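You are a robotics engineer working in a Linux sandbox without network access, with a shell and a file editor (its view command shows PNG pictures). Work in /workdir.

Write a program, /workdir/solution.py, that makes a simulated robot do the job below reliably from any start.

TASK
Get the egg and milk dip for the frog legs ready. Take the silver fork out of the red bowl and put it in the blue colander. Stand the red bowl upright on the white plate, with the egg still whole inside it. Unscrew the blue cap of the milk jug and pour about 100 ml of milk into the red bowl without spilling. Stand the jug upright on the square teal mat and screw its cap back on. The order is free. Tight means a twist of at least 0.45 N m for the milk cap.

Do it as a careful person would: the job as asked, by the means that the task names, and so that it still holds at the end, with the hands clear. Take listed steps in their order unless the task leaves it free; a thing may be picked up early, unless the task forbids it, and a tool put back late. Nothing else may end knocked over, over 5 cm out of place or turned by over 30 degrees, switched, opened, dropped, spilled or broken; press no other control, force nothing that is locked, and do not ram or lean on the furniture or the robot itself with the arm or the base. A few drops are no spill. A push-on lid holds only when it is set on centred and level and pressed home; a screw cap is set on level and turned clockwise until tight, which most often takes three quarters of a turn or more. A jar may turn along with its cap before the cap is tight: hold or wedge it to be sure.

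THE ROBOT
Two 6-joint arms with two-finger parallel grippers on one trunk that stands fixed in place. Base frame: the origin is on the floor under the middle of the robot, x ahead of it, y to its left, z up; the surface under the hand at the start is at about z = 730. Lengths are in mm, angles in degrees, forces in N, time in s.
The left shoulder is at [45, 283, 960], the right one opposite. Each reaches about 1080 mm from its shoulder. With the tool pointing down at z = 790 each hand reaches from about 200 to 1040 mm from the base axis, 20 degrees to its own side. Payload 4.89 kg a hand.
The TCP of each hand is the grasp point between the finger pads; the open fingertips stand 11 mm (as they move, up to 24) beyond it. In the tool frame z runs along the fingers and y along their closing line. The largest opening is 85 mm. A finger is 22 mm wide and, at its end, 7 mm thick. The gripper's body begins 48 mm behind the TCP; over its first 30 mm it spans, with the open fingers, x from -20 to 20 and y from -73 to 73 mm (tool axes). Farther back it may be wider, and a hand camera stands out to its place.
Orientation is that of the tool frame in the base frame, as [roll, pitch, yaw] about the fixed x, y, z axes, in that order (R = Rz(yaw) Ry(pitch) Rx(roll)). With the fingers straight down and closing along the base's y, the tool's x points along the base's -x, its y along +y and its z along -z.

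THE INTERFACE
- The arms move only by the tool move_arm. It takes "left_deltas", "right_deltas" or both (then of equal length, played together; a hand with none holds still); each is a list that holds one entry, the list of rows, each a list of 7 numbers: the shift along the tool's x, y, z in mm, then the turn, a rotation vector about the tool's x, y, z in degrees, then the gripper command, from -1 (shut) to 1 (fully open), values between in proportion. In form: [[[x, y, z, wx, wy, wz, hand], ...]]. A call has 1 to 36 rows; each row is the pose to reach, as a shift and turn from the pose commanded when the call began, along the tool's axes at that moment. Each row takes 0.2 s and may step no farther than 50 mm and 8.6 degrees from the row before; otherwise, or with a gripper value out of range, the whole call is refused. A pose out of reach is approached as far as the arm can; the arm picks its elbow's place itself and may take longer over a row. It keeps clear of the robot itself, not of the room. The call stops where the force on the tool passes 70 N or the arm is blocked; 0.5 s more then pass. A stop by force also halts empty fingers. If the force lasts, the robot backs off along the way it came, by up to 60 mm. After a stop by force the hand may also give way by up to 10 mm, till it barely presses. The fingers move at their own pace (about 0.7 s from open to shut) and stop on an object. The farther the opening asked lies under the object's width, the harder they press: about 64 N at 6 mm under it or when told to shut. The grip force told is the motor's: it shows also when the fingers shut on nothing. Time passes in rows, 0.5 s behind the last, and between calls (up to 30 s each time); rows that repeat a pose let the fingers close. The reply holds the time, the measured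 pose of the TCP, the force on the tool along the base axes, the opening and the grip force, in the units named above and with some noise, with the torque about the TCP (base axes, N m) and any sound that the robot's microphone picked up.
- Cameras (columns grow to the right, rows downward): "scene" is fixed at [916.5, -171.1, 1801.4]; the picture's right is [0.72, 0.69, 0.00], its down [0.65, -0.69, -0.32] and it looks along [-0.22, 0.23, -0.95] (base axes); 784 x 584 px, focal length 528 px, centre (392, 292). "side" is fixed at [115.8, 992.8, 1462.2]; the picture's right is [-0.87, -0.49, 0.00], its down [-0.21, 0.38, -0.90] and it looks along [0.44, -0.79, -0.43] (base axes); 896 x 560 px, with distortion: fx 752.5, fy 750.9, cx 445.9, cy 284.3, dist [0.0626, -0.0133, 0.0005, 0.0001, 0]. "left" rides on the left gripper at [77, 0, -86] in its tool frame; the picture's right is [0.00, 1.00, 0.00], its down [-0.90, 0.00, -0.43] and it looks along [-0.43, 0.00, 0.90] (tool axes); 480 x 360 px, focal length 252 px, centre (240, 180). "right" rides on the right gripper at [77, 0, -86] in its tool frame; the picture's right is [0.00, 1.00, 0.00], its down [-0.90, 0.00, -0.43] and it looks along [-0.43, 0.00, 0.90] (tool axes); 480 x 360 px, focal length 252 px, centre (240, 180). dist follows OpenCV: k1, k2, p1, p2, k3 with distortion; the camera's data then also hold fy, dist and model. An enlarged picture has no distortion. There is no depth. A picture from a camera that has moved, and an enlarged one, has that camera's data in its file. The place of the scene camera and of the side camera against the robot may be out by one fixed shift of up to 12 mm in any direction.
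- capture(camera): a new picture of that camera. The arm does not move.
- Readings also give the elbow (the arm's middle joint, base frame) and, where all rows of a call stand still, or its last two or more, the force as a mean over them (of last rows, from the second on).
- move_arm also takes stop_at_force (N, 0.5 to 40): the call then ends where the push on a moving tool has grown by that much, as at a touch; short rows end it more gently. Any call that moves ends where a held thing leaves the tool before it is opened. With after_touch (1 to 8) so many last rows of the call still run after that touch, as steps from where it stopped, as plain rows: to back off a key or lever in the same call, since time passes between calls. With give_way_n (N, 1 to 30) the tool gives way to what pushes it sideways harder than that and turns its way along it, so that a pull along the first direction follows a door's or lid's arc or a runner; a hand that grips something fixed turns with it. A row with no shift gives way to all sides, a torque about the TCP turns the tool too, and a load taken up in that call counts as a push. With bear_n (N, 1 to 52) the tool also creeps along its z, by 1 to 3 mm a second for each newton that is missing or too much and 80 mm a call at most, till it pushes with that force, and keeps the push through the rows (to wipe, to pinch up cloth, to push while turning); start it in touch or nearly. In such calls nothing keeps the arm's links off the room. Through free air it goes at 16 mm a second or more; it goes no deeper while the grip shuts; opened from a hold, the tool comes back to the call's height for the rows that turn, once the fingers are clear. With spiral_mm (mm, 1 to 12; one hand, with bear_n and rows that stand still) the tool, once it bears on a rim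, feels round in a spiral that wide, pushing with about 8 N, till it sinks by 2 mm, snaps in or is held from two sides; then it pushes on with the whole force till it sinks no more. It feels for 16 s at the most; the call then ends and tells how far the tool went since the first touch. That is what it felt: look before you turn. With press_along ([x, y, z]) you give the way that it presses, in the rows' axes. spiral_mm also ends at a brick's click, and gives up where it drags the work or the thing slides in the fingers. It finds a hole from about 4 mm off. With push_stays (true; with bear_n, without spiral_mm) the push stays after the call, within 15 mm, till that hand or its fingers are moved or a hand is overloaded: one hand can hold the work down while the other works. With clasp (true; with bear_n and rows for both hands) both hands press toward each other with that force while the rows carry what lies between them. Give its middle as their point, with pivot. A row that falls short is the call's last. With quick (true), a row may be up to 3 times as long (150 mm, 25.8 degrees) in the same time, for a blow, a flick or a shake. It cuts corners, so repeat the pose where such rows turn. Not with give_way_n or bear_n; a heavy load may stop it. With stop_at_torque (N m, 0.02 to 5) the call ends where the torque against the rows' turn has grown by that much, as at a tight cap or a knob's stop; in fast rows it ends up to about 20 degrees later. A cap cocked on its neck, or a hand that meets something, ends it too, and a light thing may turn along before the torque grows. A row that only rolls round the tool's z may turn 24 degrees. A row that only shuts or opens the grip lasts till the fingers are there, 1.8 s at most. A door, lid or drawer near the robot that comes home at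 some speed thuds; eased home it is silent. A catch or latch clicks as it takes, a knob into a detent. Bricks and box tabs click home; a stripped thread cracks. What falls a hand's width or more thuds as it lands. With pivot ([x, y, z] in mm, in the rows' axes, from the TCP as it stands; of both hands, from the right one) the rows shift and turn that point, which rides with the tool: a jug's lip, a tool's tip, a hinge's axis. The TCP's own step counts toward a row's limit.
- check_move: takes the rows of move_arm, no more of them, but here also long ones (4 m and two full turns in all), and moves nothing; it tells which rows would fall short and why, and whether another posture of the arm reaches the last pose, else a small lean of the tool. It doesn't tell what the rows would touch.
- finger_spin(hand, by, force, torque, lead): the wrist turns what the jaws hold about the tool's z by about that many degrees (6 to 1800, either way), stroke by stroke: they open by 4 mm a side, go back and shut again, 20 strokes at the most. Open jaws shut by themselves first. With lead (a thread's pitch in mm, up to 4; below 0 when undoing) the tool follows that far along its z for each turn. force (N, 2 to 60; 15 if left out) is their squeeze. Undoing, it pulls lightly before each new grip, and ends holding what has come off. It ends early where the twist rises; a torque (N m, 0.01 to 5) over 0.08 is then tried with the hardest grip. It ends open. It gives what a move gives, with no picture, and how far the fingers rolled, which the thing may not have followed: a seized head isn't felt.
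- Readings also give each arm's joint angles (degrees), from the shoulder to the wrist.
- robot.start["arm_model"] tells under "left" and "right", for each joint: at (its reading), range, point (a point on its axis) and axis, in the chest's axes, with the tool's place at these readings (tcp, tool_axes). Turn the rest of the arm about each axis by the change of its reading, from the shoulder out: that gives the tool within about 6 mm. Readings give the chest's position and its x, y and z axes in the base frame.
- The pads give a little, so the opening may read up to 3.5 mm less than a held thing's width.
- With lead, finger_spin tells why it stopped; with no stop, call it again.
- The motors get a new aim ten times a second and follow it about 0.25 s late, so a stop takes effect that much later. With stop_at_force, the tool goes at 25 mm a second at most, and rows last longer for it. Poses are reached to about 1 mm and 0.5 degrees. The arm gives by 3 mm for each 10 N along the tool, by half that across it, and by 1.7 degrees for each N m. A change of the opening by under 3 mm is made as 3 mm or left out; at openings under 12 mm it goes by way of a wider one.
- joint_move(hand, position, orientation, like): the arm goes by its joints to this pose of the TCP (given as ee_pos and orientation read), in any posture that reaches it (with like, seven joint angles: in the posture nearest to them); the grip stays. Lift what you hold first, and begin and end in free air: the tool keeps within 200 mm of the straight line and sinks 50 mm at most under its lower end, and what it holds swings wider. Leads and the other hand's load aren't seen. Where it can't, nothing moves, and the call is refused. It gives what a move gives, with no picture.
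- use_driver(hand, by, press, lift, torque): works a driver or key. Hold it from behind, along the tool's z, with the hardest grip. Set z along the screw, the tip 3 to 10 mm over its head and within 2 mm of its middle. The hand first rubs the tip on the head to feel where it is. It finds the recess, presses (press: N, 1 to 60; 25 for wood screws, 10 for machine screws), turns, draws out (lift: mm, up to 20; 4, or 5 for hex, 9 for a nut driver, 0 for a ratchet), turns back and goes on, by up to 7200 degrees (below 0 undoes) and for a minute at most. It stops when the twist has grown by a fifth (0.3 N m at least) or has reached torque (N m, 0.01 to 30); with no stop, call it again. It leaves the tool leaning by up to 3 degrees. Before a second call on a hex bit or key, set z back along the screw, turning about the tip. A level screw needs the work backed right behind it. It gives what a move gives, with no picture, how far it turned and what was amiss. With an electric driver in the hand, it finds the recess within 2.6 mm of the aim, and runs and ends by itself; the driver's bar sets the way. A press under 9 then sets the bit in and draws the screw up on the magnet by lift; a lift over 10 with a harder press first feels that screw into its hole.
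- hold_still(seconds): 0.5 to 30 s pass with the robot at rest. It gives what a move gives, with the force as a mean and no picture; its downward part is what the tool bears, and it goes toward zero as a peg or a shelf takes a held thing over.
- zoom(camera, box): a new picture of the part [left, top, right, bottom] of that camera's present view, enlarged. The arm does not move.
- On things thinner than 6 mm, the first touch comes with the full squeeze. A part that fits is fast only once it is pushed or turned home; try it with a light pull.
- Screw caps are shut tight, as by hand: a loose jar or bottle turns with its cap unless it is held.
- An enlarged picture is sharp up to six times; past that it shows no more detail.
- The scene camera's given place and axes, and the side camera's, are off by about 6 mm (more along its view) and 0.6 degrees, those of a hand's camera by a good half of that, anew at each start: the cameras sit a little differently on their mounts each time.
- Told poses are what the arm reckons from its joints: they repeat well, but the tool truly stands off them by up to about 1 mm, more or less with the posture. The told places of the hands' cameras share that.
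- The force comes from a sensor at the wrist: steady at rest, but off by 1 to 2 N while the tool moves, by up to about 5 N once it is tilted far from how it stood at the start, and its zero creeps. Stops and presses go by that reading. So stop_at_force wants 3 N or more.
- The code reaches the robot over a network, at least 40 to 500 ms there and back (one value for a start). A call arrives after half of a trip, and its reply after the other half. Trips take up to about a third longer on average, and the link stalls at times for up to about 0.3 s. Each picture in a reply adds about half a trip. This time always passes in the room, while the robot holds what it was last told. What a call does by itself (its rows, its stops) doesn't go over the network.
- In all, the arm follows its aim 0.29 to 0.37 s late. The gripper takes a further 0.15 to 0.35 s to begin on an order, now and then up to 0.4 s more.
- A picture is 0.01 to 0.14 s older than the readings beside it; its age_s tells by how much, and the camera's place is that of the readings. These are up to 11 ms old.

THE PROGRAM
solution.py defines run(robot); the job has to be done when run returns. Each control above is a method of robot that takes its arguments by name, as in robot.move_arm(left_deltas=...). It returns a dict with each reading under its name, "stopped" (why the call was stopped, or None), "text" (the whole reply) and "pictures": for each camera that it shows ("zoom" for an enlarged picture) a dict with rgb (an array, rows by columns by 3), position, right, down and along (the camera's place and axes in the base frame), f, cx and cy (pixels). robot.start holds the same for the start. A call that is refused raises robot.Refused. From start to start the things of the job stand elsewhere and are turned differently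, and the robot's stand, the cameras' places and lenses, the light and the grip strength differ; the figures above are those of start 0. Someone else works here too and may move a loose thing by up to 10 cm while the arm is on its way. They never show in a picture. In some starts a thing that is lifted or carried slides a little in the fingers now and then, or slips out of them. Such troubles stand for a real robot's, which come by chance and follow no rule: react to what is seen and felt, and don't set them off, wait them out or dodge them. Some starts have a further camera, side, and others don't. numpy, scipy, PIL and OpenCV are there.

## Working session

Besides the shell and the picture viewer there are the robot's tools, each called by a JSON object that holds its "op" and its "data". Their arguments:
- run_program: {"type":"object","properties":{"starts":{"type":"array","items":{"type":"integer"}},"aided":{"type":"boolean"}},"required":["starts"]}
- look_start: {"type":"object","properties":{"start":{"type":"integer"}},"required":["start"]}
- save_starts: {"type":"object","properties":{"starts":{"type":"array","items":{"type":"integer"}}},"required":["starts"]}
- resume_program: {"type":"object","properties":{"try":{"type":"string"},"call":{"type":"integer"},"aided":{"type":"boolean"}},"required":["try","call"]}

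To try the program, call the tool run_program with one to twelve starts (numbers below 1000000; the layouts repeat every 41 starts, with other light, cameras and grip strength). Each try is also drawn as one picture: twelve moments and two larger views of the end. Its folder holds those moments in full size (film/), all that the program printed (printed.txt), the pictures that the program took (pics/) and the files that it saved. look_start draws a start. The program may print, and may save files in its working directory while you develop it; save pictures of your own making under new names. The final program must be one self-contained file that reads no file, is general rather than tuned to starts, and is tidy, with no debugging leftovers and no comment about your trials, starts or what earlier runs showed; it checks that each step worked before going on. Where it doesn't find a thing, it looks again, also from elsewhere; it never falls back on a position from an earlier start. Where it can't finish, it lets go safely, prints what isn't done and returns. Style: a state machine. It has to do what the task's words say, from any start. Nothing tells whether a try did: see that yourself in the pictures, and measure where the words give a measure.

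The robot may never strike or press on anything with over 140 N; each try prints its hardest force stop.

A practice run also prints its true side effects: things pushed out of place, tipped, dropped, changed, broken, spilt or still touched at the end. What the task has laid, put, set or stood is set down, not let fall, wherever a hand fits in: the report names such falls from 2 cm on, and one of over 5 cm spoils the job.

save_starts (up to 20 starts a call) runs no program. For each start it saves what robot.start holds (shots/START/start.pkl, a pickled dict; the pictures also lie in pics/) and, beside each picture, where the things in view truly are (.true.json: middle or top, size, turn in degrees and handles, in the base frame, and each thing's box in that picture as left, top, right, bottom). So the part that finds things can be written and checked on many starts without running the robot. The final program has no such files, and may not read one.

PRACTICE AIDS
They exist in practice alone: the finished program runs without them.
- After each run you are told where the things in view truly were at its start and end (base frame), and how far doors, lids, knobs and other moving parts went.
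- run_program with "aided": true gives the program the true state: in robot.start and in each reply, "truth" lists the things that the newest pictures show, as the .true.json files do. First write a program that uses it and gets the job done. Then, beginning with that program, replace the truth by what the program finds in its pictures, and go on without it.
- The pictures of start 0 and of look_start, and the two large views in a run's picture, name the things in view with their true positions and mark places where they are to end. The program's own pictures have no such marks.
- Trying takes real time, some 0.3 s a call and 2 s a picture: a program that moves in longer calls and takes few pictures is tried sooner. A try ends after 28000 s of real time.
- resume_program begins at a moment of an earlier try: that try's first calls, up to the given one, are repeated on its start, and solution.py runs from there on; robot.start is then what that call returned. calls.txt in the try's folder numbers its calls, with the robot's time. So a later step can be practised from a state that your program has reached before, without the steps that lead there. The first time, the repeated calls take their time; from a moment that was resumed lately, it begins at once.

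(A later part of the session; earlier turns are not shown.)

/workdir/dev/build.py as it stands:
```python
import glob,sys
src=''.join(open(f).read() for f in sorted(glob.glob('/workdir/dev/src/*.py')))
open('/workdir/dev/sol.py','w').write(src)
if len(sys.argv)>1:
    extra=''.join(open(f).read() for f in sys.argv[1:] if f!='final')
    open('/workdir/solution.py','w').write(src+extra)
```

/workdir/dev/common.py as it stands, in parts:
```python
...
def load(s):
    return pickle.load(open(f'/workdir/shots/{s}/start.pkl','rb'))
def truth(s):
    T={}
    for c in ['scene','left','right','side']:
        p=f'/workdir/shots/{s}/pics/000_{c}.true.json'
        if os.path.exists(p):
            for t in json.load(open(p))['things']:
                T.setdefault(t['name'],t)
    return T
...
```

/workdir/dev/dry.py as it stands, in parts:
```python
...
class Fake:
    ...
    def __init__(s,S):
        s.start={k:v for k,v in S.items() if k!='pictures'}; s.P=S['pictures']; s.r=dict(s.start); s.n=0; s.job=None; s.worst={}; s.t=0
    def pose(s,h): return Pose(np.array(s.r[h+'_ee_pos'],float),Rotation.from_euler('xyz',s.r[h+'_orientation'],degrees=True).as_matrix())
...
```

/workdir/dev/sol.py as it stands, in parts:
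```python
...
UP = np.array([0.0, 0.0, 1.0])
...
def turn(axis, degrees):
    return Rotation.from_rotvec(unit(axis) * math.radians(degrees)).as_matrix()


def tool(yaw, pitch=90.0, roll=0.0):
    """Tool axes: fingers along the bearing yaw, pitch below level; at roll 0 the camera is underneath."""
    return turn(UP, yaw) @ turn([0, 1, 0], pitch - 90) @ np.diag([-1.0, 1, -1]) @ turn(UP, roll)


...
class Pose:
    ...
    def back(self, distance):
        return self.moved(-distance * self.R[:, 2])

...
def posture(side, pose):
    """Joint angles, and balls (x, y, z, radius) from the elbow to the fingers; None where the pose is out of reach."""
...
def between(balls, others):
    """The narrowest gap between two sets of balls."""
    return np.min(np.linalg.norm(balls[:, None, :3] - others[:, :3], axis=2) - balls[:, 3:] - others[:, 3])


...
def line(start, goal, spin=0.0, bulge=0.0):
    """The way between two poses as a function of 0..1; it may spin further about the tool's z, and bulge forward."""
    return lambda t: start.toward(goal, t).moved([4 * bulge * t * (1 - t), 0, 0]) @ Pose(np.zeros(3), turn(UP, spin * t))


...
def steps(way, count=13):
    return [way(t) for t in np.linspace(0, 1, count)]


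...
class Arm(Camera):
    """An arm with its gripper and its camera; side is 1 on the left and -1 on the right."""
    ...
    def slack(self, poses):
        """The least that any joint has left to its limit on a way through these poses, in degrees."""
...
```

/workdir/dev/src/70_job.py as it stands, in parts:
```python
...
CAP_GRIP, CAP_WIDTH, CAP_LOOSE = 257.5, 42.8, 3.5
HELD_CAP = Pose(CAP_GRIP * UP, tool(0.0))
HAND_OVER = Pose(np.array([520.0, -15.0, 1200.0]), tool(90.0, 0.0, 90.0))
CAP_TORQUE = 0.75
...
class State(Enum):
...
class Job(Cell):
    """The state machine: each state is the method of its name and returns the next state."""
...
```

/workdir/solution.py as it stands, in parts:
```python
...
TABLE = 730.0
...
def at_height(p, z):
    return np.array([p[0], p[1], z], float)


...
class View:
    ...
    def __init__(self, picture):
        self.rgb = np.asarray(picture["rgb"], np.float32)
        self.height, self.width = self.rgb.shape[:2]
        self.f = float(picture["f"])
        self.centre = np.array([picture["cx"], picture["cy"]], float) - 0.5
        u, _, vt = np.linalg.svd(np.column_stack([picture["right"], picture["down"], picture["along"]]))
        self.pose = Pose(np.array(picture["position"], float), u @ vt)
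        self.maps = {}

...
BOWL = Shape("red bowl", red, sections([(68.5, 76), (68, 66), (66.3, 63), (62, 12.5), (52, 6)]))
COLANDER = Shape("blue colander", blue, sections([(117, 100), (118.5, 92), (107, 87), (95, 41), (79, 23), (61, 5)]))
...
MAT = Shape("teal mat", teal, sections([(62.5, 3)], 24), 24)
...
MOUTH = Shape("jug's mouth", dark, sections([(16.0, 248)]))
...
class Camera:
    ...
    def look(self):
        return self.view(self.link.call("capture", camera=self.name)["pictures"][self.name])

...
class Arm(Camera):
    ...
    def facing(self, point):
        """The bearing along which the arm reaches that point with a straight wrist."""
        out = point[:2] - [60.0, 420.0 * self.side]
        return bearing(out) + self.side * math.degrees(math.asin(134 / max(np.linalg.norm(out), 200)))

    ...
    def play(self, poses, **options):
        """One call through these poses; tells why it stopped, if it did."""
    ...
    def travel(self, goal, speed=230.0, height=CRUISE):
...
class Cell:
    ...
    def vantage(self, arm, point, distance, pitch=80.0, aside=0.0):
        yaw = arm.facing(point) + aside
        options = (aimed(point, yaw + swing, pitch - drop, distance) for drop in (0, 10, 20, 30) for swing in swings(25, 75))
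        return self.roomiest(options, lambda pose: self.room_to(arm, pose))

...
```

```bash
cd /workdir/dev; python3 build.py; cat > t39.py <<'E'
from sol import *
L=Arm.__new__(Arm); R=Arm.__new__(Arm); L.side=1; R.side=-1; L.load=R.load=None
out=[]
for x in (500,600):
 for y in (-100,0,100):
  for z in (1150,1250):
   for yaw in (30,50,70,90,110,130,150):
    for pitch in (-50,-35,-20,0,20,35,50):
     for roll in (0,90,180,-90):
      H=Pose(np.array([x,y,z],float),tool(yaw,pitch,roll))
      if R.slack([H])<10: continue
      sR=R.slack(steps(line(R.rest,H),13))
      if sR<8: continue
      for ax in ([1,1,0],[1,-1,0]):
        g=H@Pose(31*UP,turn(ax,180.))
        if L.slack([g])<10: continue
        sL=L.slack(steps(line(L.rest,g.back(90)),13)+[g])
        if sL<8: continue
        bl,br=posture(1,g)[1],posture(-1,H)[1]
        low=min((bl[7:,2]-bl[7:,3]).min(),(br[7:,2]-br[7:,3]).min())
        out.append((round(min(sR,sL)),x,y,z,yaw,pitch,roll,ax,round(low),round(between(bl[:-2],br[:-2]))))
out.sort(key=lambda o:-o[0])
print(len(out))
for o in out[:40]: print(o)
E
time python3 t39.py
```

```text
610
(45, 500, -100, 1150, 150, -35, 180, [1, 1, 0], 948, 90)
(45, 500, -100, 1150, 150, -35, 180, [1, -1, 0], 948, 30)
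(45, 500, -100, 1150, 150, -35, -90, [1, 1, 0], 948, 56)
(38, 500, 100, 1150, 50, 50, 0, [1, -1, 0], 882, 76)
(38, 500, 100, 1150, 50, 50, 90, [1, 1, 0], 882, 57)
(38, 500, 100, 1150, 50, 50, -90, [1, -1, 0], 882, 99)
(37, 500, -100, 1150, 150, -50, 180, [1, 1, 0], 905, 73)
(37, 500, -100, 1150, 150, -50, 180, [1, -1, 0], 905, 13)
(37, 500, -100, 1150, 150, -50, -90, [1, 1, 0], 905, 37)
(37, 500, 100, 1150, 30, 50, 90, [1, 1, 0], 882, 6)
(37, 500, 100, 1150, 30, 50, -90, [1, -1, 0], 882, 67)
(36, 500, -100, 1150, 150, -35, 90, [1, -1, 0], 948, 56)
(36, 500, 100, 1150, 30, 50, 0, [1, 1, 0], 882, 32)
(36, 500, 100, 1150, 30, 50, 0, [1, -1, 0], 882, 32)
(35, 500, -100, 1150, 130, -50, 180, [1, 1, 0], 905, 99)
(35, 500, -100, 1150, 130, -50, 180, [1, -1, 0], 905, 65)
(35, 500, -100, 1150, 130, -50, -90, [1, 1, 0], 905, 84)
(35, 500, -100, 1150, 150, -50, 90, [1, -1, 0], 905, 37)
(35, 500, -100, 1150, 150, -20, 90, [1, -1, 0], 1001, 85)
(35, 500, -100, 1150, 150, -20, 180, [1, 1, 0], 1001, 99)
(35, 500, -100, 1150, 150, -20, -90, [1, 1, 0], 1001, 85)
(35, 500, 100, 1150, 50, 35, 0, [1, -1, 0], 932, 99)
(35, 500, 100, 1150, 50, 35, 90, [1, 1, 0], 932, 98)
(35, 500, 100, 1150, 50, 35, -90, [1, -1, 0], 932, 99)
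(35, 500, 100, 1250, 50, 35, 0, [1, -1, 0], 1032, 99)
(35, 500, 100, 1250, 50, 35, 90, [1, 1, 0], 1032, 99)
(35, 500, 100, 1250, 50, 35, -90, [1, -1, 0], 1032, 99)
(34, 500, -100, 1150, 130, -35, -90, [1, 1, 0], 950, 99)
(34, 500, 100, 1150, 70, 50, 0, [1, -1, 0], 882, 99)
(34, 500, 100, 1150, 70, 50, 90, [1, 1, 0], 882, 99)
(33, 500, -100, 1150, 130, -35, 180, [1, 1, 0], 950, 99)
(33, 500, -100, 1150, 130, -35, 180, [1, -1, 0], 950, 99)
(33, 500, -100, 1150, 150, -20, 180, [1, -1, 0], 1001, 59)
(33, 500, -100, 1250, 150, -35, 90, [1, -1, 0], 1048, 75)
(33, 500, -100, 1250, 150, -35, 180, [1, 1, 0], 1048, 99)
(33, 500, -100, 1250, 150, -35, 180, [1, -1, 0], 1048, 55)
(33, 500, -100, 1250, 150, -35, -90, [1, 1, 0], 1048, 75)
(32, 500, -100, 1250, 130, -35, 180, [1, 1, 0], 1050, 99)
(32, 500, -100, 1250, 130, -35, 180, [1, -1, 0], 1050, 99)
(32, 500, -100, 1250, 130, -35, -90, [1, 1, 0], 1050, 99)
real	0m11.635s
user	0m11.192s
sys	0m0.143s
```

View /workdir/start0/pics/000_scene.png

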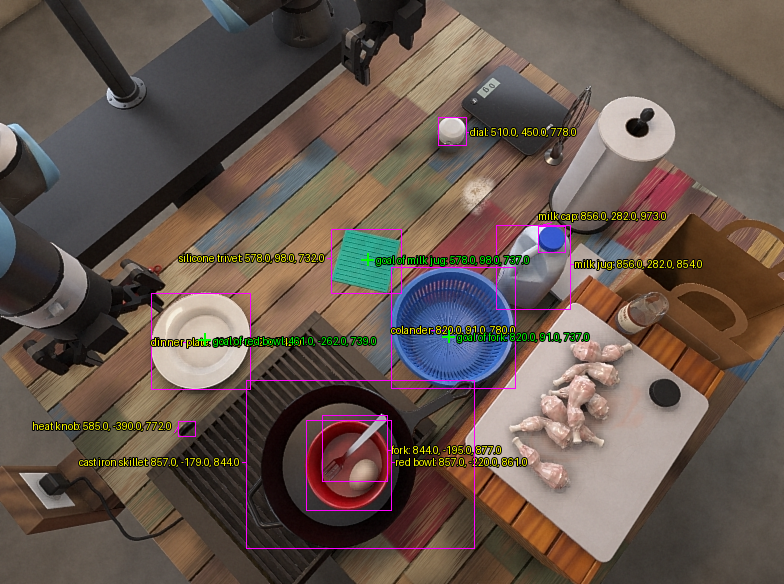

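```bash
cd /workdir; ls runs | tail -5; ls runs/024_start40 | head -20; cat dev/tA.py | head -30; cat dev/common.py; cat dev/rs.py; cat dev/lg; df -h /workdir | tail -1
```

```text
024_start36
024_start37
024_start38
024_start39
024_start40
calls.txt
film
film.png
jug148.pkl
jug222.pkl
jug249.pkl
log.txt
milk.txt
pics
printed.txt
seen.txt
solution.py
v001.pkl
v002.pkl
v003.pkl
v006.pkl
v009.pkl
v013.pkl
v017.pkl
v021.pkl

def run(robot):
    j = Job(robot)
    a = j.left
    a.load, a.load_width = CAP, 42.4
    print(a.pose.p)
    r = j.link.call("move_arm", left_deltas=[[[0,0,0,0,0,0,-1]]*3], bear_n=6.0, spiral_mm=4.0)
    print(r["text"])
    a.opening = 0.0
    a.let_go(55.0)
    a.go(Pose(at_height(a.pose.p, MAT_TOP + CAP_LOOSE + CAP_GRIP), a.pose.R), 50.0)
    a.zoom(a.pose.p - 10*UP, 40)
    print(a.spin(by=900.0, force=40.0, lead=THREAD_PITCH, torque=CAP_TORQUE), a.pose.p)
import pickle, json, numpy as np, cv2, os
def load(s):
    return pickle.load(open(f'/workdir/shots/{s}/start.pkl','rb'))
def truth(s):
    T={}
    for c in ['scene','left','right','side']:
        p=f'/workdir/shots/{s}/pics/000_{c}.true.json'
        if os.path.exists(p):
            for t in json.load(open(p))['things']:
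                T.setdefault(t['name'],t)
    return T
def sheet(ims,cols,path,scale=1):
    h=max(i.shape[0] for i in ims); w=max(i.shape[1] for i in ims)
    rows=(len(ims)+cols-1)//cols
    S=np.zeros((rows*h,cols*w,3),np.uint8)
    for k,i in enumerate(ims):
        S[k//cols*h:k//cols*h+i.shape[0],k%cols*w:k%cols*w+i.shape[1]]=i
    if scale!=1: S=cv2.resize(S,None,fx=scale,fy=scale,interpolation=cv2.INTER_AREA if scale<1 else cv2.INTER_CUBIC)
    cv2.imwrite(path,S[:,:,::-1])
def rv(run,n):
    import sol,glob
    pic,p,R=pickle.load(open(glob.glob(f'/workdir/runs/{run}*/v{n:03d}.pkl')[0],'rb')); v=sol.View(pic); v.pose=sol.Pose(p,R); return v
def overlay(v,shape,foot,yaw=0,col=(255,255,0),img=None):
    img=np.ascontiguousarray(v.rgb.astype(np.uint8)) if img is None else img
    pts,_=shape.outline(v,yaw if hasattr(yaw,"R") else __import__("sol").slanted(np.array(foot,float),yaw))
    for p in v.project(np.array(foot,float)+pts)[::2]: cv2.circle(img,(int(round(p[0])),int(round(p[1]))),1,col,-1)
    return img
import sys
from common import *
# usage: rs.py run cols scale n...
ims=[]
for n in sys.argv[4:]:
    run=sys.argv[1]
    if ':' in n: run,n=n.split(':')
    i=np.ascontiguousarray(rv(run,int(n)).rgb.astype(np.uint8))
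    if i.shape[1]!=480: i=cv2.resize(i,(480,360),interpolation=cv2.INTER_AREA)
    cv2.putText(i,n,(4,22),0,0.7,(255,255,0),2); ims.append(i)
sheet(ims,int(sys.argv[2]),'/workdir/v/out.png',float(sys.argv[3]))
#!/bin/bash
# lg run from to
sed -n "$2,$3p" /workdir/runs/$1*/log.txt | sed 's/<follow<go//; s/move_arm  play//; s/<run<run[^ ]*//; s/<run / /; s/ right p/ R/; s/ left p/ L/; s/stopped in row/row/; s/: the force on the tool changed.*/ touch/; s/zoom<zoom//' | cut -c1-${4:-170}
/dev/vda        252G  6.5G   75G   8% /
```

```bash
cd /workdir/dev; python3 -c "
from common import *
T=truth(0); print(T['fork']); print(T.keys())
"; grep -n "lay_fork" /workdir/runs/024_start40/log.txt | cut -c1-150; grep -n "lay_fork" /workdir/runs/024_start39/log.txt | tail -1| cut -c1-150; grep -n "lay_fork" /workdir/runs/024_start38/log.txt | grep zoom | cut -c1-150
```

```text
{'name': 'fork', 'centre': [844.0, -195.0, 877.0], 'size': [167.0, 22.0, 2.0], 'yaw': 85.0, 'tilt': 34, 'foot_top_z': [829.0, 924.0], 'box': [322, 415, 387, 481]}
dict_keys(['fork', 'colander', 'red bowl', 'dinner plate', 'milk jug', 'silicone trivet', 'milk cap', 'heat knob', 'dial', 'cast iron skillet'])
87:87 t176.7 zoom scene zoom<glance<_glance2<was_moved<lay_fork<run
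88:88 t179.4 move_arm  play<follow<travel<lay_fork<run<run right p[447, -45, 1090] w13.2 g52.2 F[-0.7, 0.1, -0.5] M[0.0, -0.11, -0.01]
89:89 t186.3 move_arm  play<follow<travel<lay_fork<run<run right p[726, -33, 1091] w13.2 g52.1 F[-0.5, 0.4, -0.8] M[-0.08, -0.04, -0.03]
90:90 t189.3 move_arm  play<follow<travel<lay_fork<run<run right p[726, -33, 902] w13.2 g51.6 F[-0.2, 0.3, -0.1] M[-0.03, 0.02, -0.01]
91:91 t189.3 zoom scene zoom<glance<_glance2<was_moved<lay_fork<run
92:92 t191.8 move_arm  play<follow<go<lay_fork<run<run right p[742, -30, 840] w13.2 g52.1 F[-0.4, 0.1, -0.1] M[0.0, -0.01, 0.03]
93:93 t195.6 move_arm  play<feel<lay_fork<run<run<<module> right p[752, -28, 796] w13.2 g51.9 F[-0.6, 0.5, 0.5] M[-0.08, -0.05, -0.02]
94:94 t197.4 move_arm  play<grip<let_go<lay_fork<run<run right p[752, -28, 796] w29.5 g0.1 F[-0.1, 0.8, 0.3] M[-0.11, 0.01, -0.02]
95:95 t199.9 move_arm  play<follow<go<lay_fork<run<run right p[732, -33, 883] w29.5 g0.0 F[-0.6, 0.8, -0.2] M[-0.1, -0.08, -0.02]
96:96 t202.5 move_arm  play<follow<travel<locate<lay_fork<run right p[731, -33, 1090] w85.2 g0.1 F[-0.8, 0.8, -0.5] M[-0.13, -0.1, -0.04]
97:97 t204.5 move_arm  play<follow<travel<locate<lay_fork<run right p[797, -18, 1085] w85.2 g0.2 F[-0.5, 0.6, 0.1] M[-0.09, -0.1, -0.03]
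98:98 t204.5 zoom right zoom<zoom<glance<_glance2<locate<lay_fork
99:99 t204.5 zoom right zoom<zoom<lay_fork<run<run<<module>
100:100 t209.4 move_arm  play<follow<travel<lay_fork<run<run right p[360, -519, 1171] w85.2 g0.0 F[-0.3, 1.0, -0.1] M[-0.13, -0.06, 0.0]
100:100 t221.1 move_arm  play<follow<travel<lay_fork<run<run right p[360, -519, 1169] w84.7 g0.1 F[0.5, 0.5, 0.0] M[-0.07, 0.08, 0.0]
87:87 t175.3 zoom scene zoom<glance<_glance2<was_moved<lay_fork<run
91:91 t187.1 zoom scene zoom<glance<_glance2<was_moved<lay_fork<run
98:98 t202.0 zoom right zoom<zoom<glance<_glance2<locate<lay_fork
99:99 t202.0 zoom right zoom<zoom<lay_fork<run<run<<module>
```

```bash
cd /workdir/dev; python3 rs.py 024_start40 3 1.0 99 024_start38:99 024_start37:99; grep -n "take_fork" /workdir/runs/024_start40/log.txt | grep zoom | cut -c1-150
```

```text
74:74 t149.7 zoom right zoom<zoom<glance<_glance2<locate<take_fork
77:77 t155.2 zoom right zoom<zoom<glance<_glance2<locate<take_fork
78:78 t155.2 zoom right zoom<zoom<take_fork<run<run<<module>
82:82 t165.6 zoom right zoom<zoom<glance<_glance2<still_there<take_forkTraceback (most recent call last):
  File "/workdir/dev/rs.py", line 8, in <module>
    i=np.ascontiguousarray(rv(run,int(n)).rgb.astype(np.uint8))
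                           ~~^^^^^^^^^^^^
  File "/workdir/dev/common.py", line 22, in rv
    pic,p,R=pickle.load(open(glob.glob(f'/workdir/runs/{run}*/v{n:03d}.pkl')[0],'rb')); v=sol.View(pic); v.pose=sol.Pose(p,R); return v
                             ~~~~~~~~~~~~~~~~~~~~~~~~~~~~~~~~~~~~~~~~~~~~~~~^^^
IndexError: list index out of range
```

View /workdir/v/out.png

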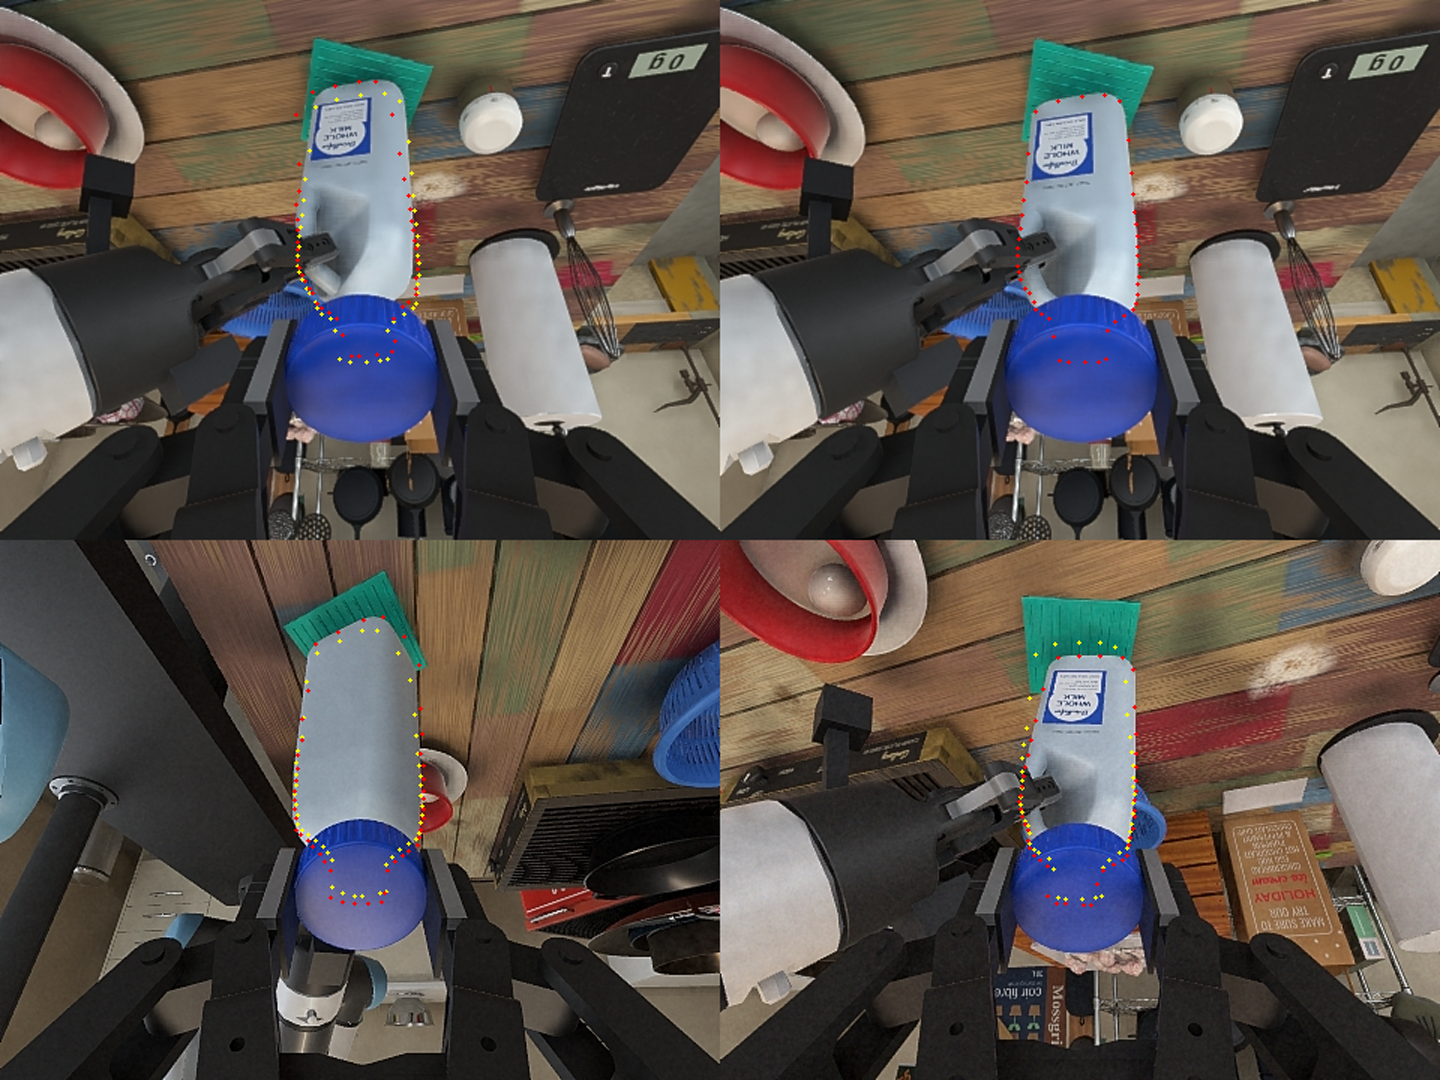

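```bash
cd /workdir/dev; args=""; for s in 40 39 38 37 36 33; do n=$(grep "lay_fork" /workdir/runs/024_start$s/log.txt | grep "zoom right" | tail -1 | cut -d' ' -f1); args="$args 024_start$s:$n"; done; echo $args; python3 rs.py x 3 1.0 $args
```

```text
024_start40:99 024_start39:99 024_start38:99 024_start37:102 024_start36:99 024_start33:99
```

View /workdir/v/out.png

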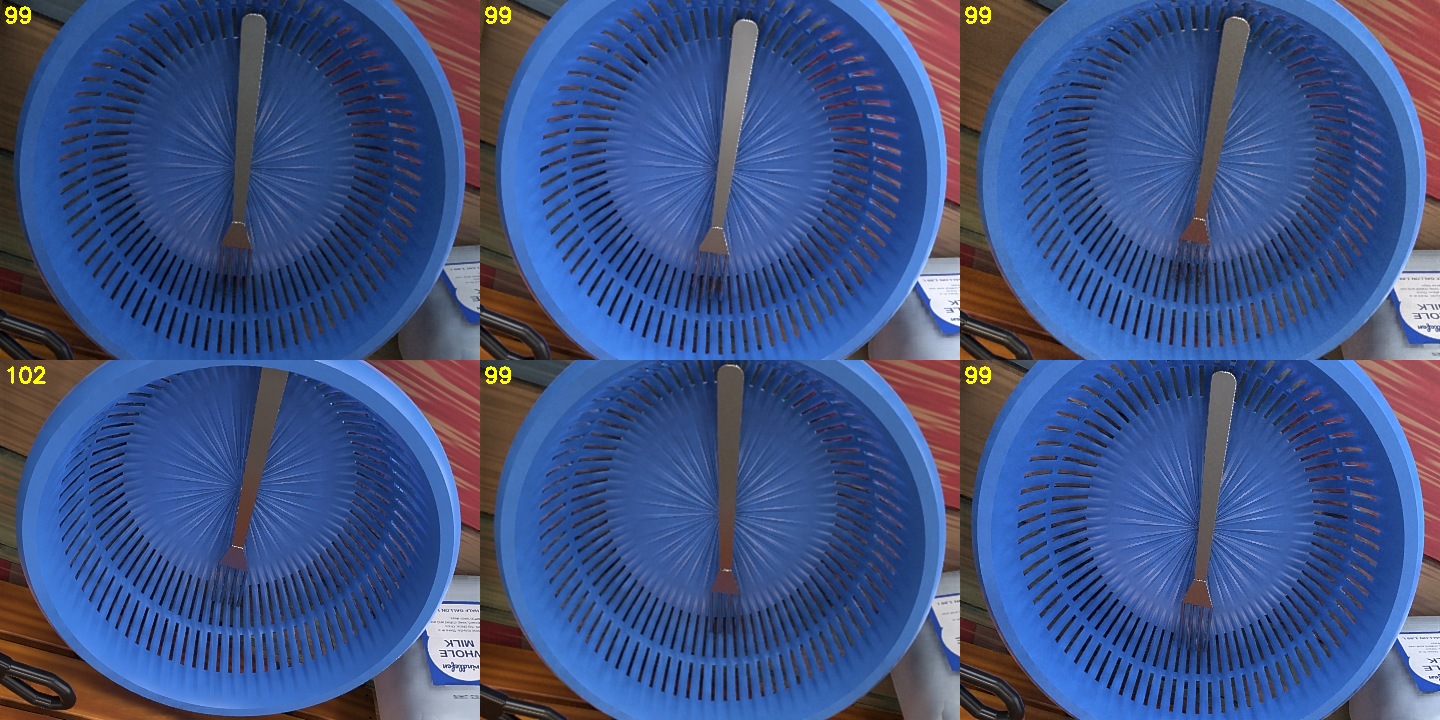

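```bash
cd /workdir/dev; python3 - <<'E'
import re
p='src/70_job.py'; s=open(p).read()
s=s.replace("HAND_OVER = Pose(np.array([520.0, -15.0, 1200.0]), tool(90.0, 0.0, 90.0))","HAND_OVER = Pose(np.array([500.0, -100.0, 1250.0]), tool(130.0, -35.0, 180.0))")
open(p,'w').write(s)
from common import *
keys={}
for k in range(41):
    S=load(k); keys[k]=[round(x,1) for x in S['pictures']['scene']['position']]
open('keys.py','w').write("\n_KEYS = "+repr({k:[float(x) for x in v] for k,v in keys.items()})+"\n")
E
cat > inj.py <<'E'

# ---- practice-only: deliberate drops
def _start_of(robot):
    p = np.array(robot.start["pictures"]["scene"]["position"])
    return min(_KEYS, key=lambda k: np.linalg.norm(p - _KEYS[k]))

def _drop(arm):
    arm.opening = 62.0
    arm.play([arm.pose] * 4)

def run(robot):
    k = _start_of(robot)
    j = Job(robot)
    print("scenario", k, _PLAN[k])
    what, arg = _PLAN[k]
    fired = []
    if what in ("fork", "forkshots"):
        lay = j.lay_fork
        def lay_fork():
            if not fired:
                fired.append(1)
                arm = j.right
                goal = at_height(j.at[BOWL] + arg[0] * (j.at[COLANDER] - j.at[BOWL]), arg[1])
                arm.travel(Pose(goal, turn(UP, arg[2]) @ arm.pose.R), 150.0, arm.pose.p[2])
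                try:
                    _drop(arm)
                finally:
                    if what == "forkshots":
                        arm.load = None
                        arm.travel(arm.rest)
                        j.scene.look()
                        for d, pitch, aside in ((400, 80, 0), (300, 80, 0), (400, 65, 50)):
                            arm.travel(j.vantage(arm, at_height(goal, TABLE), d, pitch, aside))
                            arm.look()
                        return State.DONE
            return lay()
        j.lay_fork = lay_fork
    if what == "cap":
        state = arg[0]
        orig = getattr(j, state)
        def hooked():
            if not fired:
                fired.append(1)
                arm = j.left
                if arg[1] == "jug":
                    arm.travel(Pose(j.at[MOUTH] + (CAP_GRIP + 25) * UP + np.array([arg[2], 0, 0]), tool(arm.facing(j.at[MOUTH]))))
                elif arg[1] == "free":
                    m = j.at[MAT]
                    q = np.array(arg[2], float) + at_height(j.at[COLANDER] - [820, 91, 0], 0)
                    arm.travel(Pose(q, tool(arm.facing(q), arg[3])))
                _drop(arm)
            return orig()
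        setattr(j, state, hooked)
    j.run()
E
cat > plan.py <<'E'

_PLAN = {0: ("forkshots", (0.45, 950, 0)), 3: ("forkshots", (0.5, 1090, 40)), 4: ("forkshots", (0.4, 1000, -30)), 5: ("forkshots", (0.5, 900, 0)),
         6: ("cap", ("pour", "free", (620, 330, 1000), 90)), 7: ("cap", ("screw_on", "free", (620, 330, 1100), 70))}
E
python3 dry.py 0 3 && python3 build.py dbg.py keys.py plan.py inj.py && python3 -c "import ast;ast.parse(open('/workdir/solution.py').read())"
```

```text
0 267 495 {} 4
3 267 497 {} 4
```

{"op": "run_program", "data": {"starts": [0,3,4,5,6,7]}}

```text
start 0: the program ran to its end; ended at 226 s after 102 calls; force stops 0; side effects: none; picture: runs/025_start0/film.png
truly, at the start (base frame, mm): fork middle [844.0, -195.0, 877.0], turned 85.0 degrees; colander middle [820.0, 91.0, 780.0], turned -90.0 degrees; red bowl middle [857.0, -220.0, 861.0], turned -90.0 degrees; dinner plate middle [461.0, -262.0, 742.0], turned -167.0 degrees; milk jug middle [856.0, 282.0, 854.0], turned -66.0 degrees; silicone trivet middle [578.0, 98.0, 732.0], turned 120.0 degrees; milk cap middle [856.0, 282.0, 973.0], turned -66.0 degrees; heat knob middle [585.0, -390.0, 772.0], turned to 0.0 degrees (shut 0.0, open 240.0); dial middle [510.0, 450.0, 778.0], turned to 0.0 degrees (shut 0.0, open 355.0); cast iron skillet middle [857.0, -179.0, 844.0], turned 73.0 degrees
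truly, at the end (base frame, mm): fork middle [618.0, -130.0, 805.0], turned 84.0 degrees; colander middle [820.0, 91.0, 780.0], turned -90.0 degrees; red bowl middle [461.0, -262.0, 775.0], turned -87.0 degrees; dinner plate middle [461.0, -262.0, 742.0], turned -167.0 degrees; milk jug middle [856.0, 282.0, 854.0], turned -66.0 degrees; silicone trivet middle [578.0, 98.0, 732.0], turned 120.0 degrees; egg middle [487.0, -261.0, 762.0], turned 166.0 degrees; cast iron skillet middle [857.0, -179.0, 844.0], turned 73.0 degrees; hot plate middle [770.0, -275.0, 774.0], turned -90.0 degrees; heat knob middle [585.0, -390.0, 772.0], turned to 0.0 degrees (shut 0.0, open 240.0); dial middle [510.0, 450.0, 778.0], turned to 0.0 degrees (shut 0.0, open 355.0); kitchen scale tare button middle [484.0, 565.0, 749.0], slid to -0.0 (shut 0.0, open 2.0)
truly, parts that move: heat knob turns from 0 (shut) to 240 (open) degrees: 0 at the start, 0 to 0 on the way, 0 at the end; dial turns from 0 (shut) to 355 (open) degrees: 0 at the start, 0 to 0 on the way, 0 at the end; kitchen scale tare button slides from 0 (shut) to 2 (open) mm: -0 at the start, -0 to -0 on the way, -0 at the end
scenario 0 ('forkshots', (0.45, 950, 0))
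Not done: the fork in the colander, the jug on the mat, the milk in the bowl, the cap tight again

start 3: the program ran to its end; ended at 221 s after 101 calls; force stops 0; side effects: fork was dropped, not set down; picture: runs/025_start3/film.png
truly, at the start (base frame, mm): fork middle [945.0, -345.0, 877.0], turned 85.0 degrees; colander middle [920.0, -59.0, 780.0], turned -90.0 degrees; red bowl middle [957.0, -370.0, 861.0], turned -90.0 degrees; dinner plate middle [466.0, -193.0, 742.0], turned 53.0 degrees; milk jug middle [956.0, 132.0, 854.0], turned -66.0 degrees; silicone trivet middle [611.0, 33.0, 732.0], turned 171.0 degrees; dial middle [610.0, 300.0, 778.0], turned to 0.0 degrees (shut 0.0, open 355.0); kitchen timer middle [610.0, 300.0, 747.0], turned -90.0 degrees
truly, at the end (base frame, mm): fork middle [659.0, -53.0, 734.0], turned 115.0 degrees; colander middle [920.0, -59.0, 780.0], turned -90.0 degrees; red bowl middle [467.0, -191.0, 775.0], turned -91.0 degrees; dinner plate middle [466.0, -193.0, 742.0], turned 53.0 degrees; milk jug middle [956.0, 132.0, 854.0], turned -66.0 degrees; silicone trivet middle [611.0, 33.0, 732.0], turned 171.0 degrees; egg middle [495.0, -190.0, 762.0], turned 172.0 degrees; cast iron skillet middle [957.0, -329.0, 844.0], turned 73.0 degrees; hot plate middle [870.0, -425.0, 774.0], turned -90.0 degrees; milk cap middle [956.0, 132.0, 973.0], turned -66.0 degrees; heat knob middle [685.0, -540.0, 772.0], turned to 0.0 degrees (shut 0.0, open 240.0)
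truly, parts that move: dial turns from 0 (shut) to 355 (open) degrees: 0 at the start, 0 to 0 on the way, 0 at the end; kitchen scale tare button slides from 0 (shut) to 2 (open) mm: -0 at the start, -0 to -0 on the way, -0 at the end; heat knob turns from 0 (shut) to 240 (open) degrees: 0 at the start, 0 to 0 on the way, 0 at the end
scenario 3 ('forkshots', (0.5, 1090, 40))
Not done: the fork in the colander, the jug on the mat, the milk in the bowl, the cap tight again

start 4: the program ran to its end; ended at 243 s after 102 calls; force stops 0; side effects: none; picture: runs/025_start4/film.png
truly, at the start (base frame, mm): fork middle [894.0, -295.0, 877.0], turned 85.0 degrees; colander middle [870.0, -9.0, 780.0], turned -90.0 degrees; red bowl middle [907.0, -320.0, 861.0], turned -90.0 degrees; dinner plate middle [371.0, -207.0, 742.0], turned -91.0 degrees; milk jug middle [906.0, 182.0, 854.0], turned -66.0 degrees; silicone trivet middle [535.0, 186.0, 732.0], turned 99.0 degrees; dial middle [560.0, 350.0, 778.0], turned to 0.0 degrees (shut 0.0, open 355.0); milk cap middle [906.0, 182.0, 973.0], turned -66.0 degrees; heat knob middle [635.0, -490.0, 772.0], turned to 0.0 degrees (shut 0.0, open 240.0); cast iron skillet middle [907.0, -279.0, 844.0], turned 73.0 degrees; kitchen timer middle [560.0, 350.0, 747.0], turned -90.0 degrees
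truly, at the end (base frame, mm): fork middle [620.0, -87.0, 731.0], turned 41.0 degrees; colander middle [870.0, -9.0, 780.0], turned -90.0 degrees; red bowl middle [371.0, -207.0, 775.0], turned -93.0 degrees; dinner plate middle [371.0, -207.0, 742.0], turned -91.0 degrees; milk jug middle [906.0, 182.0, 854.0], turned -66.0 degrees; silicone trivet middle [535.0, 186.0, 732.0], turned 99.0 degrees; egg middle [397.0, -208.0, 762.0], turned 160.0 degrees; heat knob middle [635.0, -490.0, 772.0], turned to 0.0 degrees (shut 0.0, open 240.0); hot plate middle [820.0, -375.0, 774.0], turned -90.0 degrees; cast iron skillet middle [907.0, -279.0, 844.0], turned 73.0 degrees; tongs middle [335.0, -465.0, 745.0], turned -90.0 degrees
truly, parts that move: dial turns from 0 (shut) to 355 (open) degrees: 0 at the start, 0 to 0 on the way, 0 at the end; heat knob turns from 0 (shut) to 240 (open) degrees: 0 at the start, 0 to 0 on the way, 0 at the end; kitchen scale tare button slides from 0 (shut) to 2 (open) mm: -0 at the start, -0 to -0 on the way, -0 at the end
scenario 4 ('forkshots', (0.4, 1000, -30))
Not done: the fork in the colander, the jug on the mat, the milk in the bowl, the cap tight again

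start 5: the program ran to its end; ended at 235 s after 103 calls; force stops 0; side effects: none; picture: runs/025_start5/film.png
truly, at the start (base frame, mm): fork middle [844.0, -245.0, 877.0], turned 85.0 degrees; colander middle [820.0, 41.0, 780.0], turned -90.0 degrees; red bowl middle [857.0, -270.0, 861.0], turned -90.0 degrees; dinner plate middle [427.0, -144.0, 742.0], turned -7.0 degrees; milk jug middle [856.0, 232.0, 854.0], turned -66.0 degrees; silicone trivet middle [397.0, 162.0, 732.0], turned 37.0 degrees; milk cap middle [856.0, 232.0, 973.0], turned -66.0 degrees
truly, at the end (base frame, mm): fork middle [619.0, -46.0, 769.0], turned 83.0 degrees; colander middle [820.0, 41.0, 780.0], turned -90.0 degrees; red bowl middle [426.0, -143.0, 775.0], turned -89.0 degrees; dinner plate middle [427.0, -144.0, 742.0], turned -7.0 degrees; milk jug middle [856.0, 232.0, 854.0], turned -66.0 degrees; silicone trivet middle [397.0, 162.0, 732.0], turned 37.0 degrees; egg middle [454.0, -142.0, 762.0], turned 175.0 degrees; cast iron skillet middle [857.0, -229.0, 844.0], turned 73.0 degrees; hot plate middle [770.0, -325.0, 774.0], turned -90.0 degrees; heat knob middle [585.0, -440.0, 772.0], turned to 0.0 degrees (shut 0.0, open 240.0); milk cap middle [856.0, 232.0, 973.0], turned -66.0 degrees; dial middle [510.0, 400.0, 778.0], turned to 0.0 degrees (shut 0.0, open 355.0); kitchen scale tare button middle [484.0, 515.0, 749.0], slid to -0.0 (shut 0.0, open 2.0)
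truly, parts that move: dial turns from 0 (shut) to 355 (open) degrees: 0 at the start, 0 to 0 on the way, 0 at the end; kitchen scale tare button slides from 0 (shut) to 2 (open) mm: -0 at the start, -0 to -0 on the way, -0 at the end; heat knob turns from 0 (shut) to 240 (open) degrees: 0 at the start, 0 to 0 on the way, 0 at the end
scenario 5 ('forkshots', (0.5, 900, 0))
Not done: the fork in the colander, the jug on the mat, the milk in the bowl, the cap tight again

start 6: the program ran to its end; ended at 548 s after 286 calls; force stops 0; side effects: none; picture: runs/025_start6/film.png
truly, at the start (base frame, mm): fork middle [844.0, -245.0, 877.0], turned 85.0 degrees; colander middle [820.0, 41.0, 780.0], turned -90.0 degrees; red bowl middle [857.0, -270.0, 861.0], turned -90.0 degrees; dinner plate middle [368.0, -95.0, 742.0], turned -93.0 degrees; milk jug middle [856.0, 232.0, 854.0], turned -66.0 degrees; silicone trivet middle [588.0, 153.0, 732.0], turned -12.0 degrees; milk cap middle [856.0, 232.0, 973.0], turned -66.0 degrees
truly, at the end (base frame, mm): fork middle [809.0, 42.0, 763.0], turned -166.0 degrees; colander middle [819.0, 41.0, 780.0], turned -91.0 degrees; red bowl middle [368.0, -95.0, 775.0], turned -90.0 degrees; dinner plate middle [368.0, -95.0, 742.0], turned -93.0 degrees; milk jug middle [572.0, 139.0, 858.0], turned -93.0 degrees; silicone trivet middle [588.0, 153.0, 732.0], turned -11.0 degrees; hot plate plug middle [500.0, -662.0, 812.0], turned 180.0 degrees; dial middle [510.0, 400.0, 778.0], turned to 0.0 degrees (shut 0.0, open 355.0); kitchen scale tare button middle [484.0, 515.0, 749.0], slid to -0.0 (shut 0.0, open 2.0); tongs middle [285.0, -415.0, 745.0], turned -90.0 degrees
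truly, parts that move: dial turns from 0 (shut) to 355 (open) degrees: 0 at the start, 0 to 0 on the way, 0 at the end; kitchen scale tare button slides from 0 (shut) to 2 (open) mm: -0 at the start, -0 to -0 on the way, -0 at the end; heat knob turns from 0 (shut) to 240 (open) degrees: 0 at the start, 0 to 0 on the way, 0 at the end
scenario 6 ('cap', ('pour', 'free', (620, 330, 1000), 90))
Poured about 94 ml.
SCREW_ON: nothing is to be felt under the jug's cap
SCREW_ON: nothing is to be felt under the jug's cap
SCREW_ON: nothing is to be felt under the jug's cap
SCREW_ON: nothing is to be felt under the jug's cap
SCREW_ON: nothing is to be felt under the jug's cap
Not done: the cap tight again

start 7: the program ran to its end; ended at 577 s after 282 calls; force stops 0; side effects: none; picture: runs/025_start7/film.png
truly, at the start (base frame, mm): fork middle [844.0, -245.0, 877.0], turned 85.0 degrees; colander middle [820.0, 41.0, 780.0], turned -90.0 degrees; red bowl middle [857.0, -270.0, 861.0], turned -90.0 degrees; dinner plate middle [372.0, -43.0, 742.0], turned 170.0 degrees; milk jug middle [856.0, 232.0, 854.0], turned -66.0 degrees; silicone trivet middle [412.0, 198.0, 732.0], turned -123.0 degrees; milk cap middle [856.0, 232.0, 973.0], turned -66.0 degrees
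truly, at the end (base frame, mm): fork middle [810.0, 40.0, 763.0], turned -166.0 degrees; colander middle [818.0, 40.0, 780.0], turned -90.0 degrees; red bowl middle [371.0, -41.0, 775.0], turned -69.0 degrees; dinner plate middle [372.0, -43.0, 742.0], turned 170.0 degrees; milk jug middle [406.0, 196.0, 858.0], turned -68.0 degrees; silicone trivet middle [412.0, 198.0, 732.0], turned -123.0 degrees; milk cap middle [406.0, 196.0, 980.0], turned -92.0 degrees; hot plate plug middle [500.0, -662.0, 812.0], turned 180.0 degrees; dial middle [510.0, 400.0, 778.0], turned to 0.0 degrees (shut 0.0, open 355.0); kitchen scale tare button middle [484.0, 515.0, 749.0], slid to -0.0 (shut 0.0, open 2.0); tongs middle [285.0, -415.0, 745.0], turned -90.0 degrees
truly, parts that move: dial turns from 0 (shut) to 355 (open) degrees: 0 at the start, 0 to 0 on the way, 0 at the end; kitchen scale tare button slides from 0 (shut) to 2 (open) mm: -0 at the start, -0 to -0 on the way, -0 at the end; heat knob turns from 0 (shut) to 240 (open) degrees: 0 at the start, 0 to 0 on the way, 0 at the end
scenario 7 ('cap', ('screw_on', 'free', (620, 330, 1100), 70))
STAND_JUG: no pose leaves the arm room
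HOLD_JUG: the jug's handle is out of the right hand's reach
Poured about 102 ml.
RETURN_JUG: no pose leaves the arm room
HOLD_JUG: no pose leaves the arm room
HOLD_JUG: no pose leaves the arm room
HOLD_JUG: no pose leaves the arm room
HOLD_JUG: no pose leaves the arm room
Not done: the jug on the mat, the cap tight again
```

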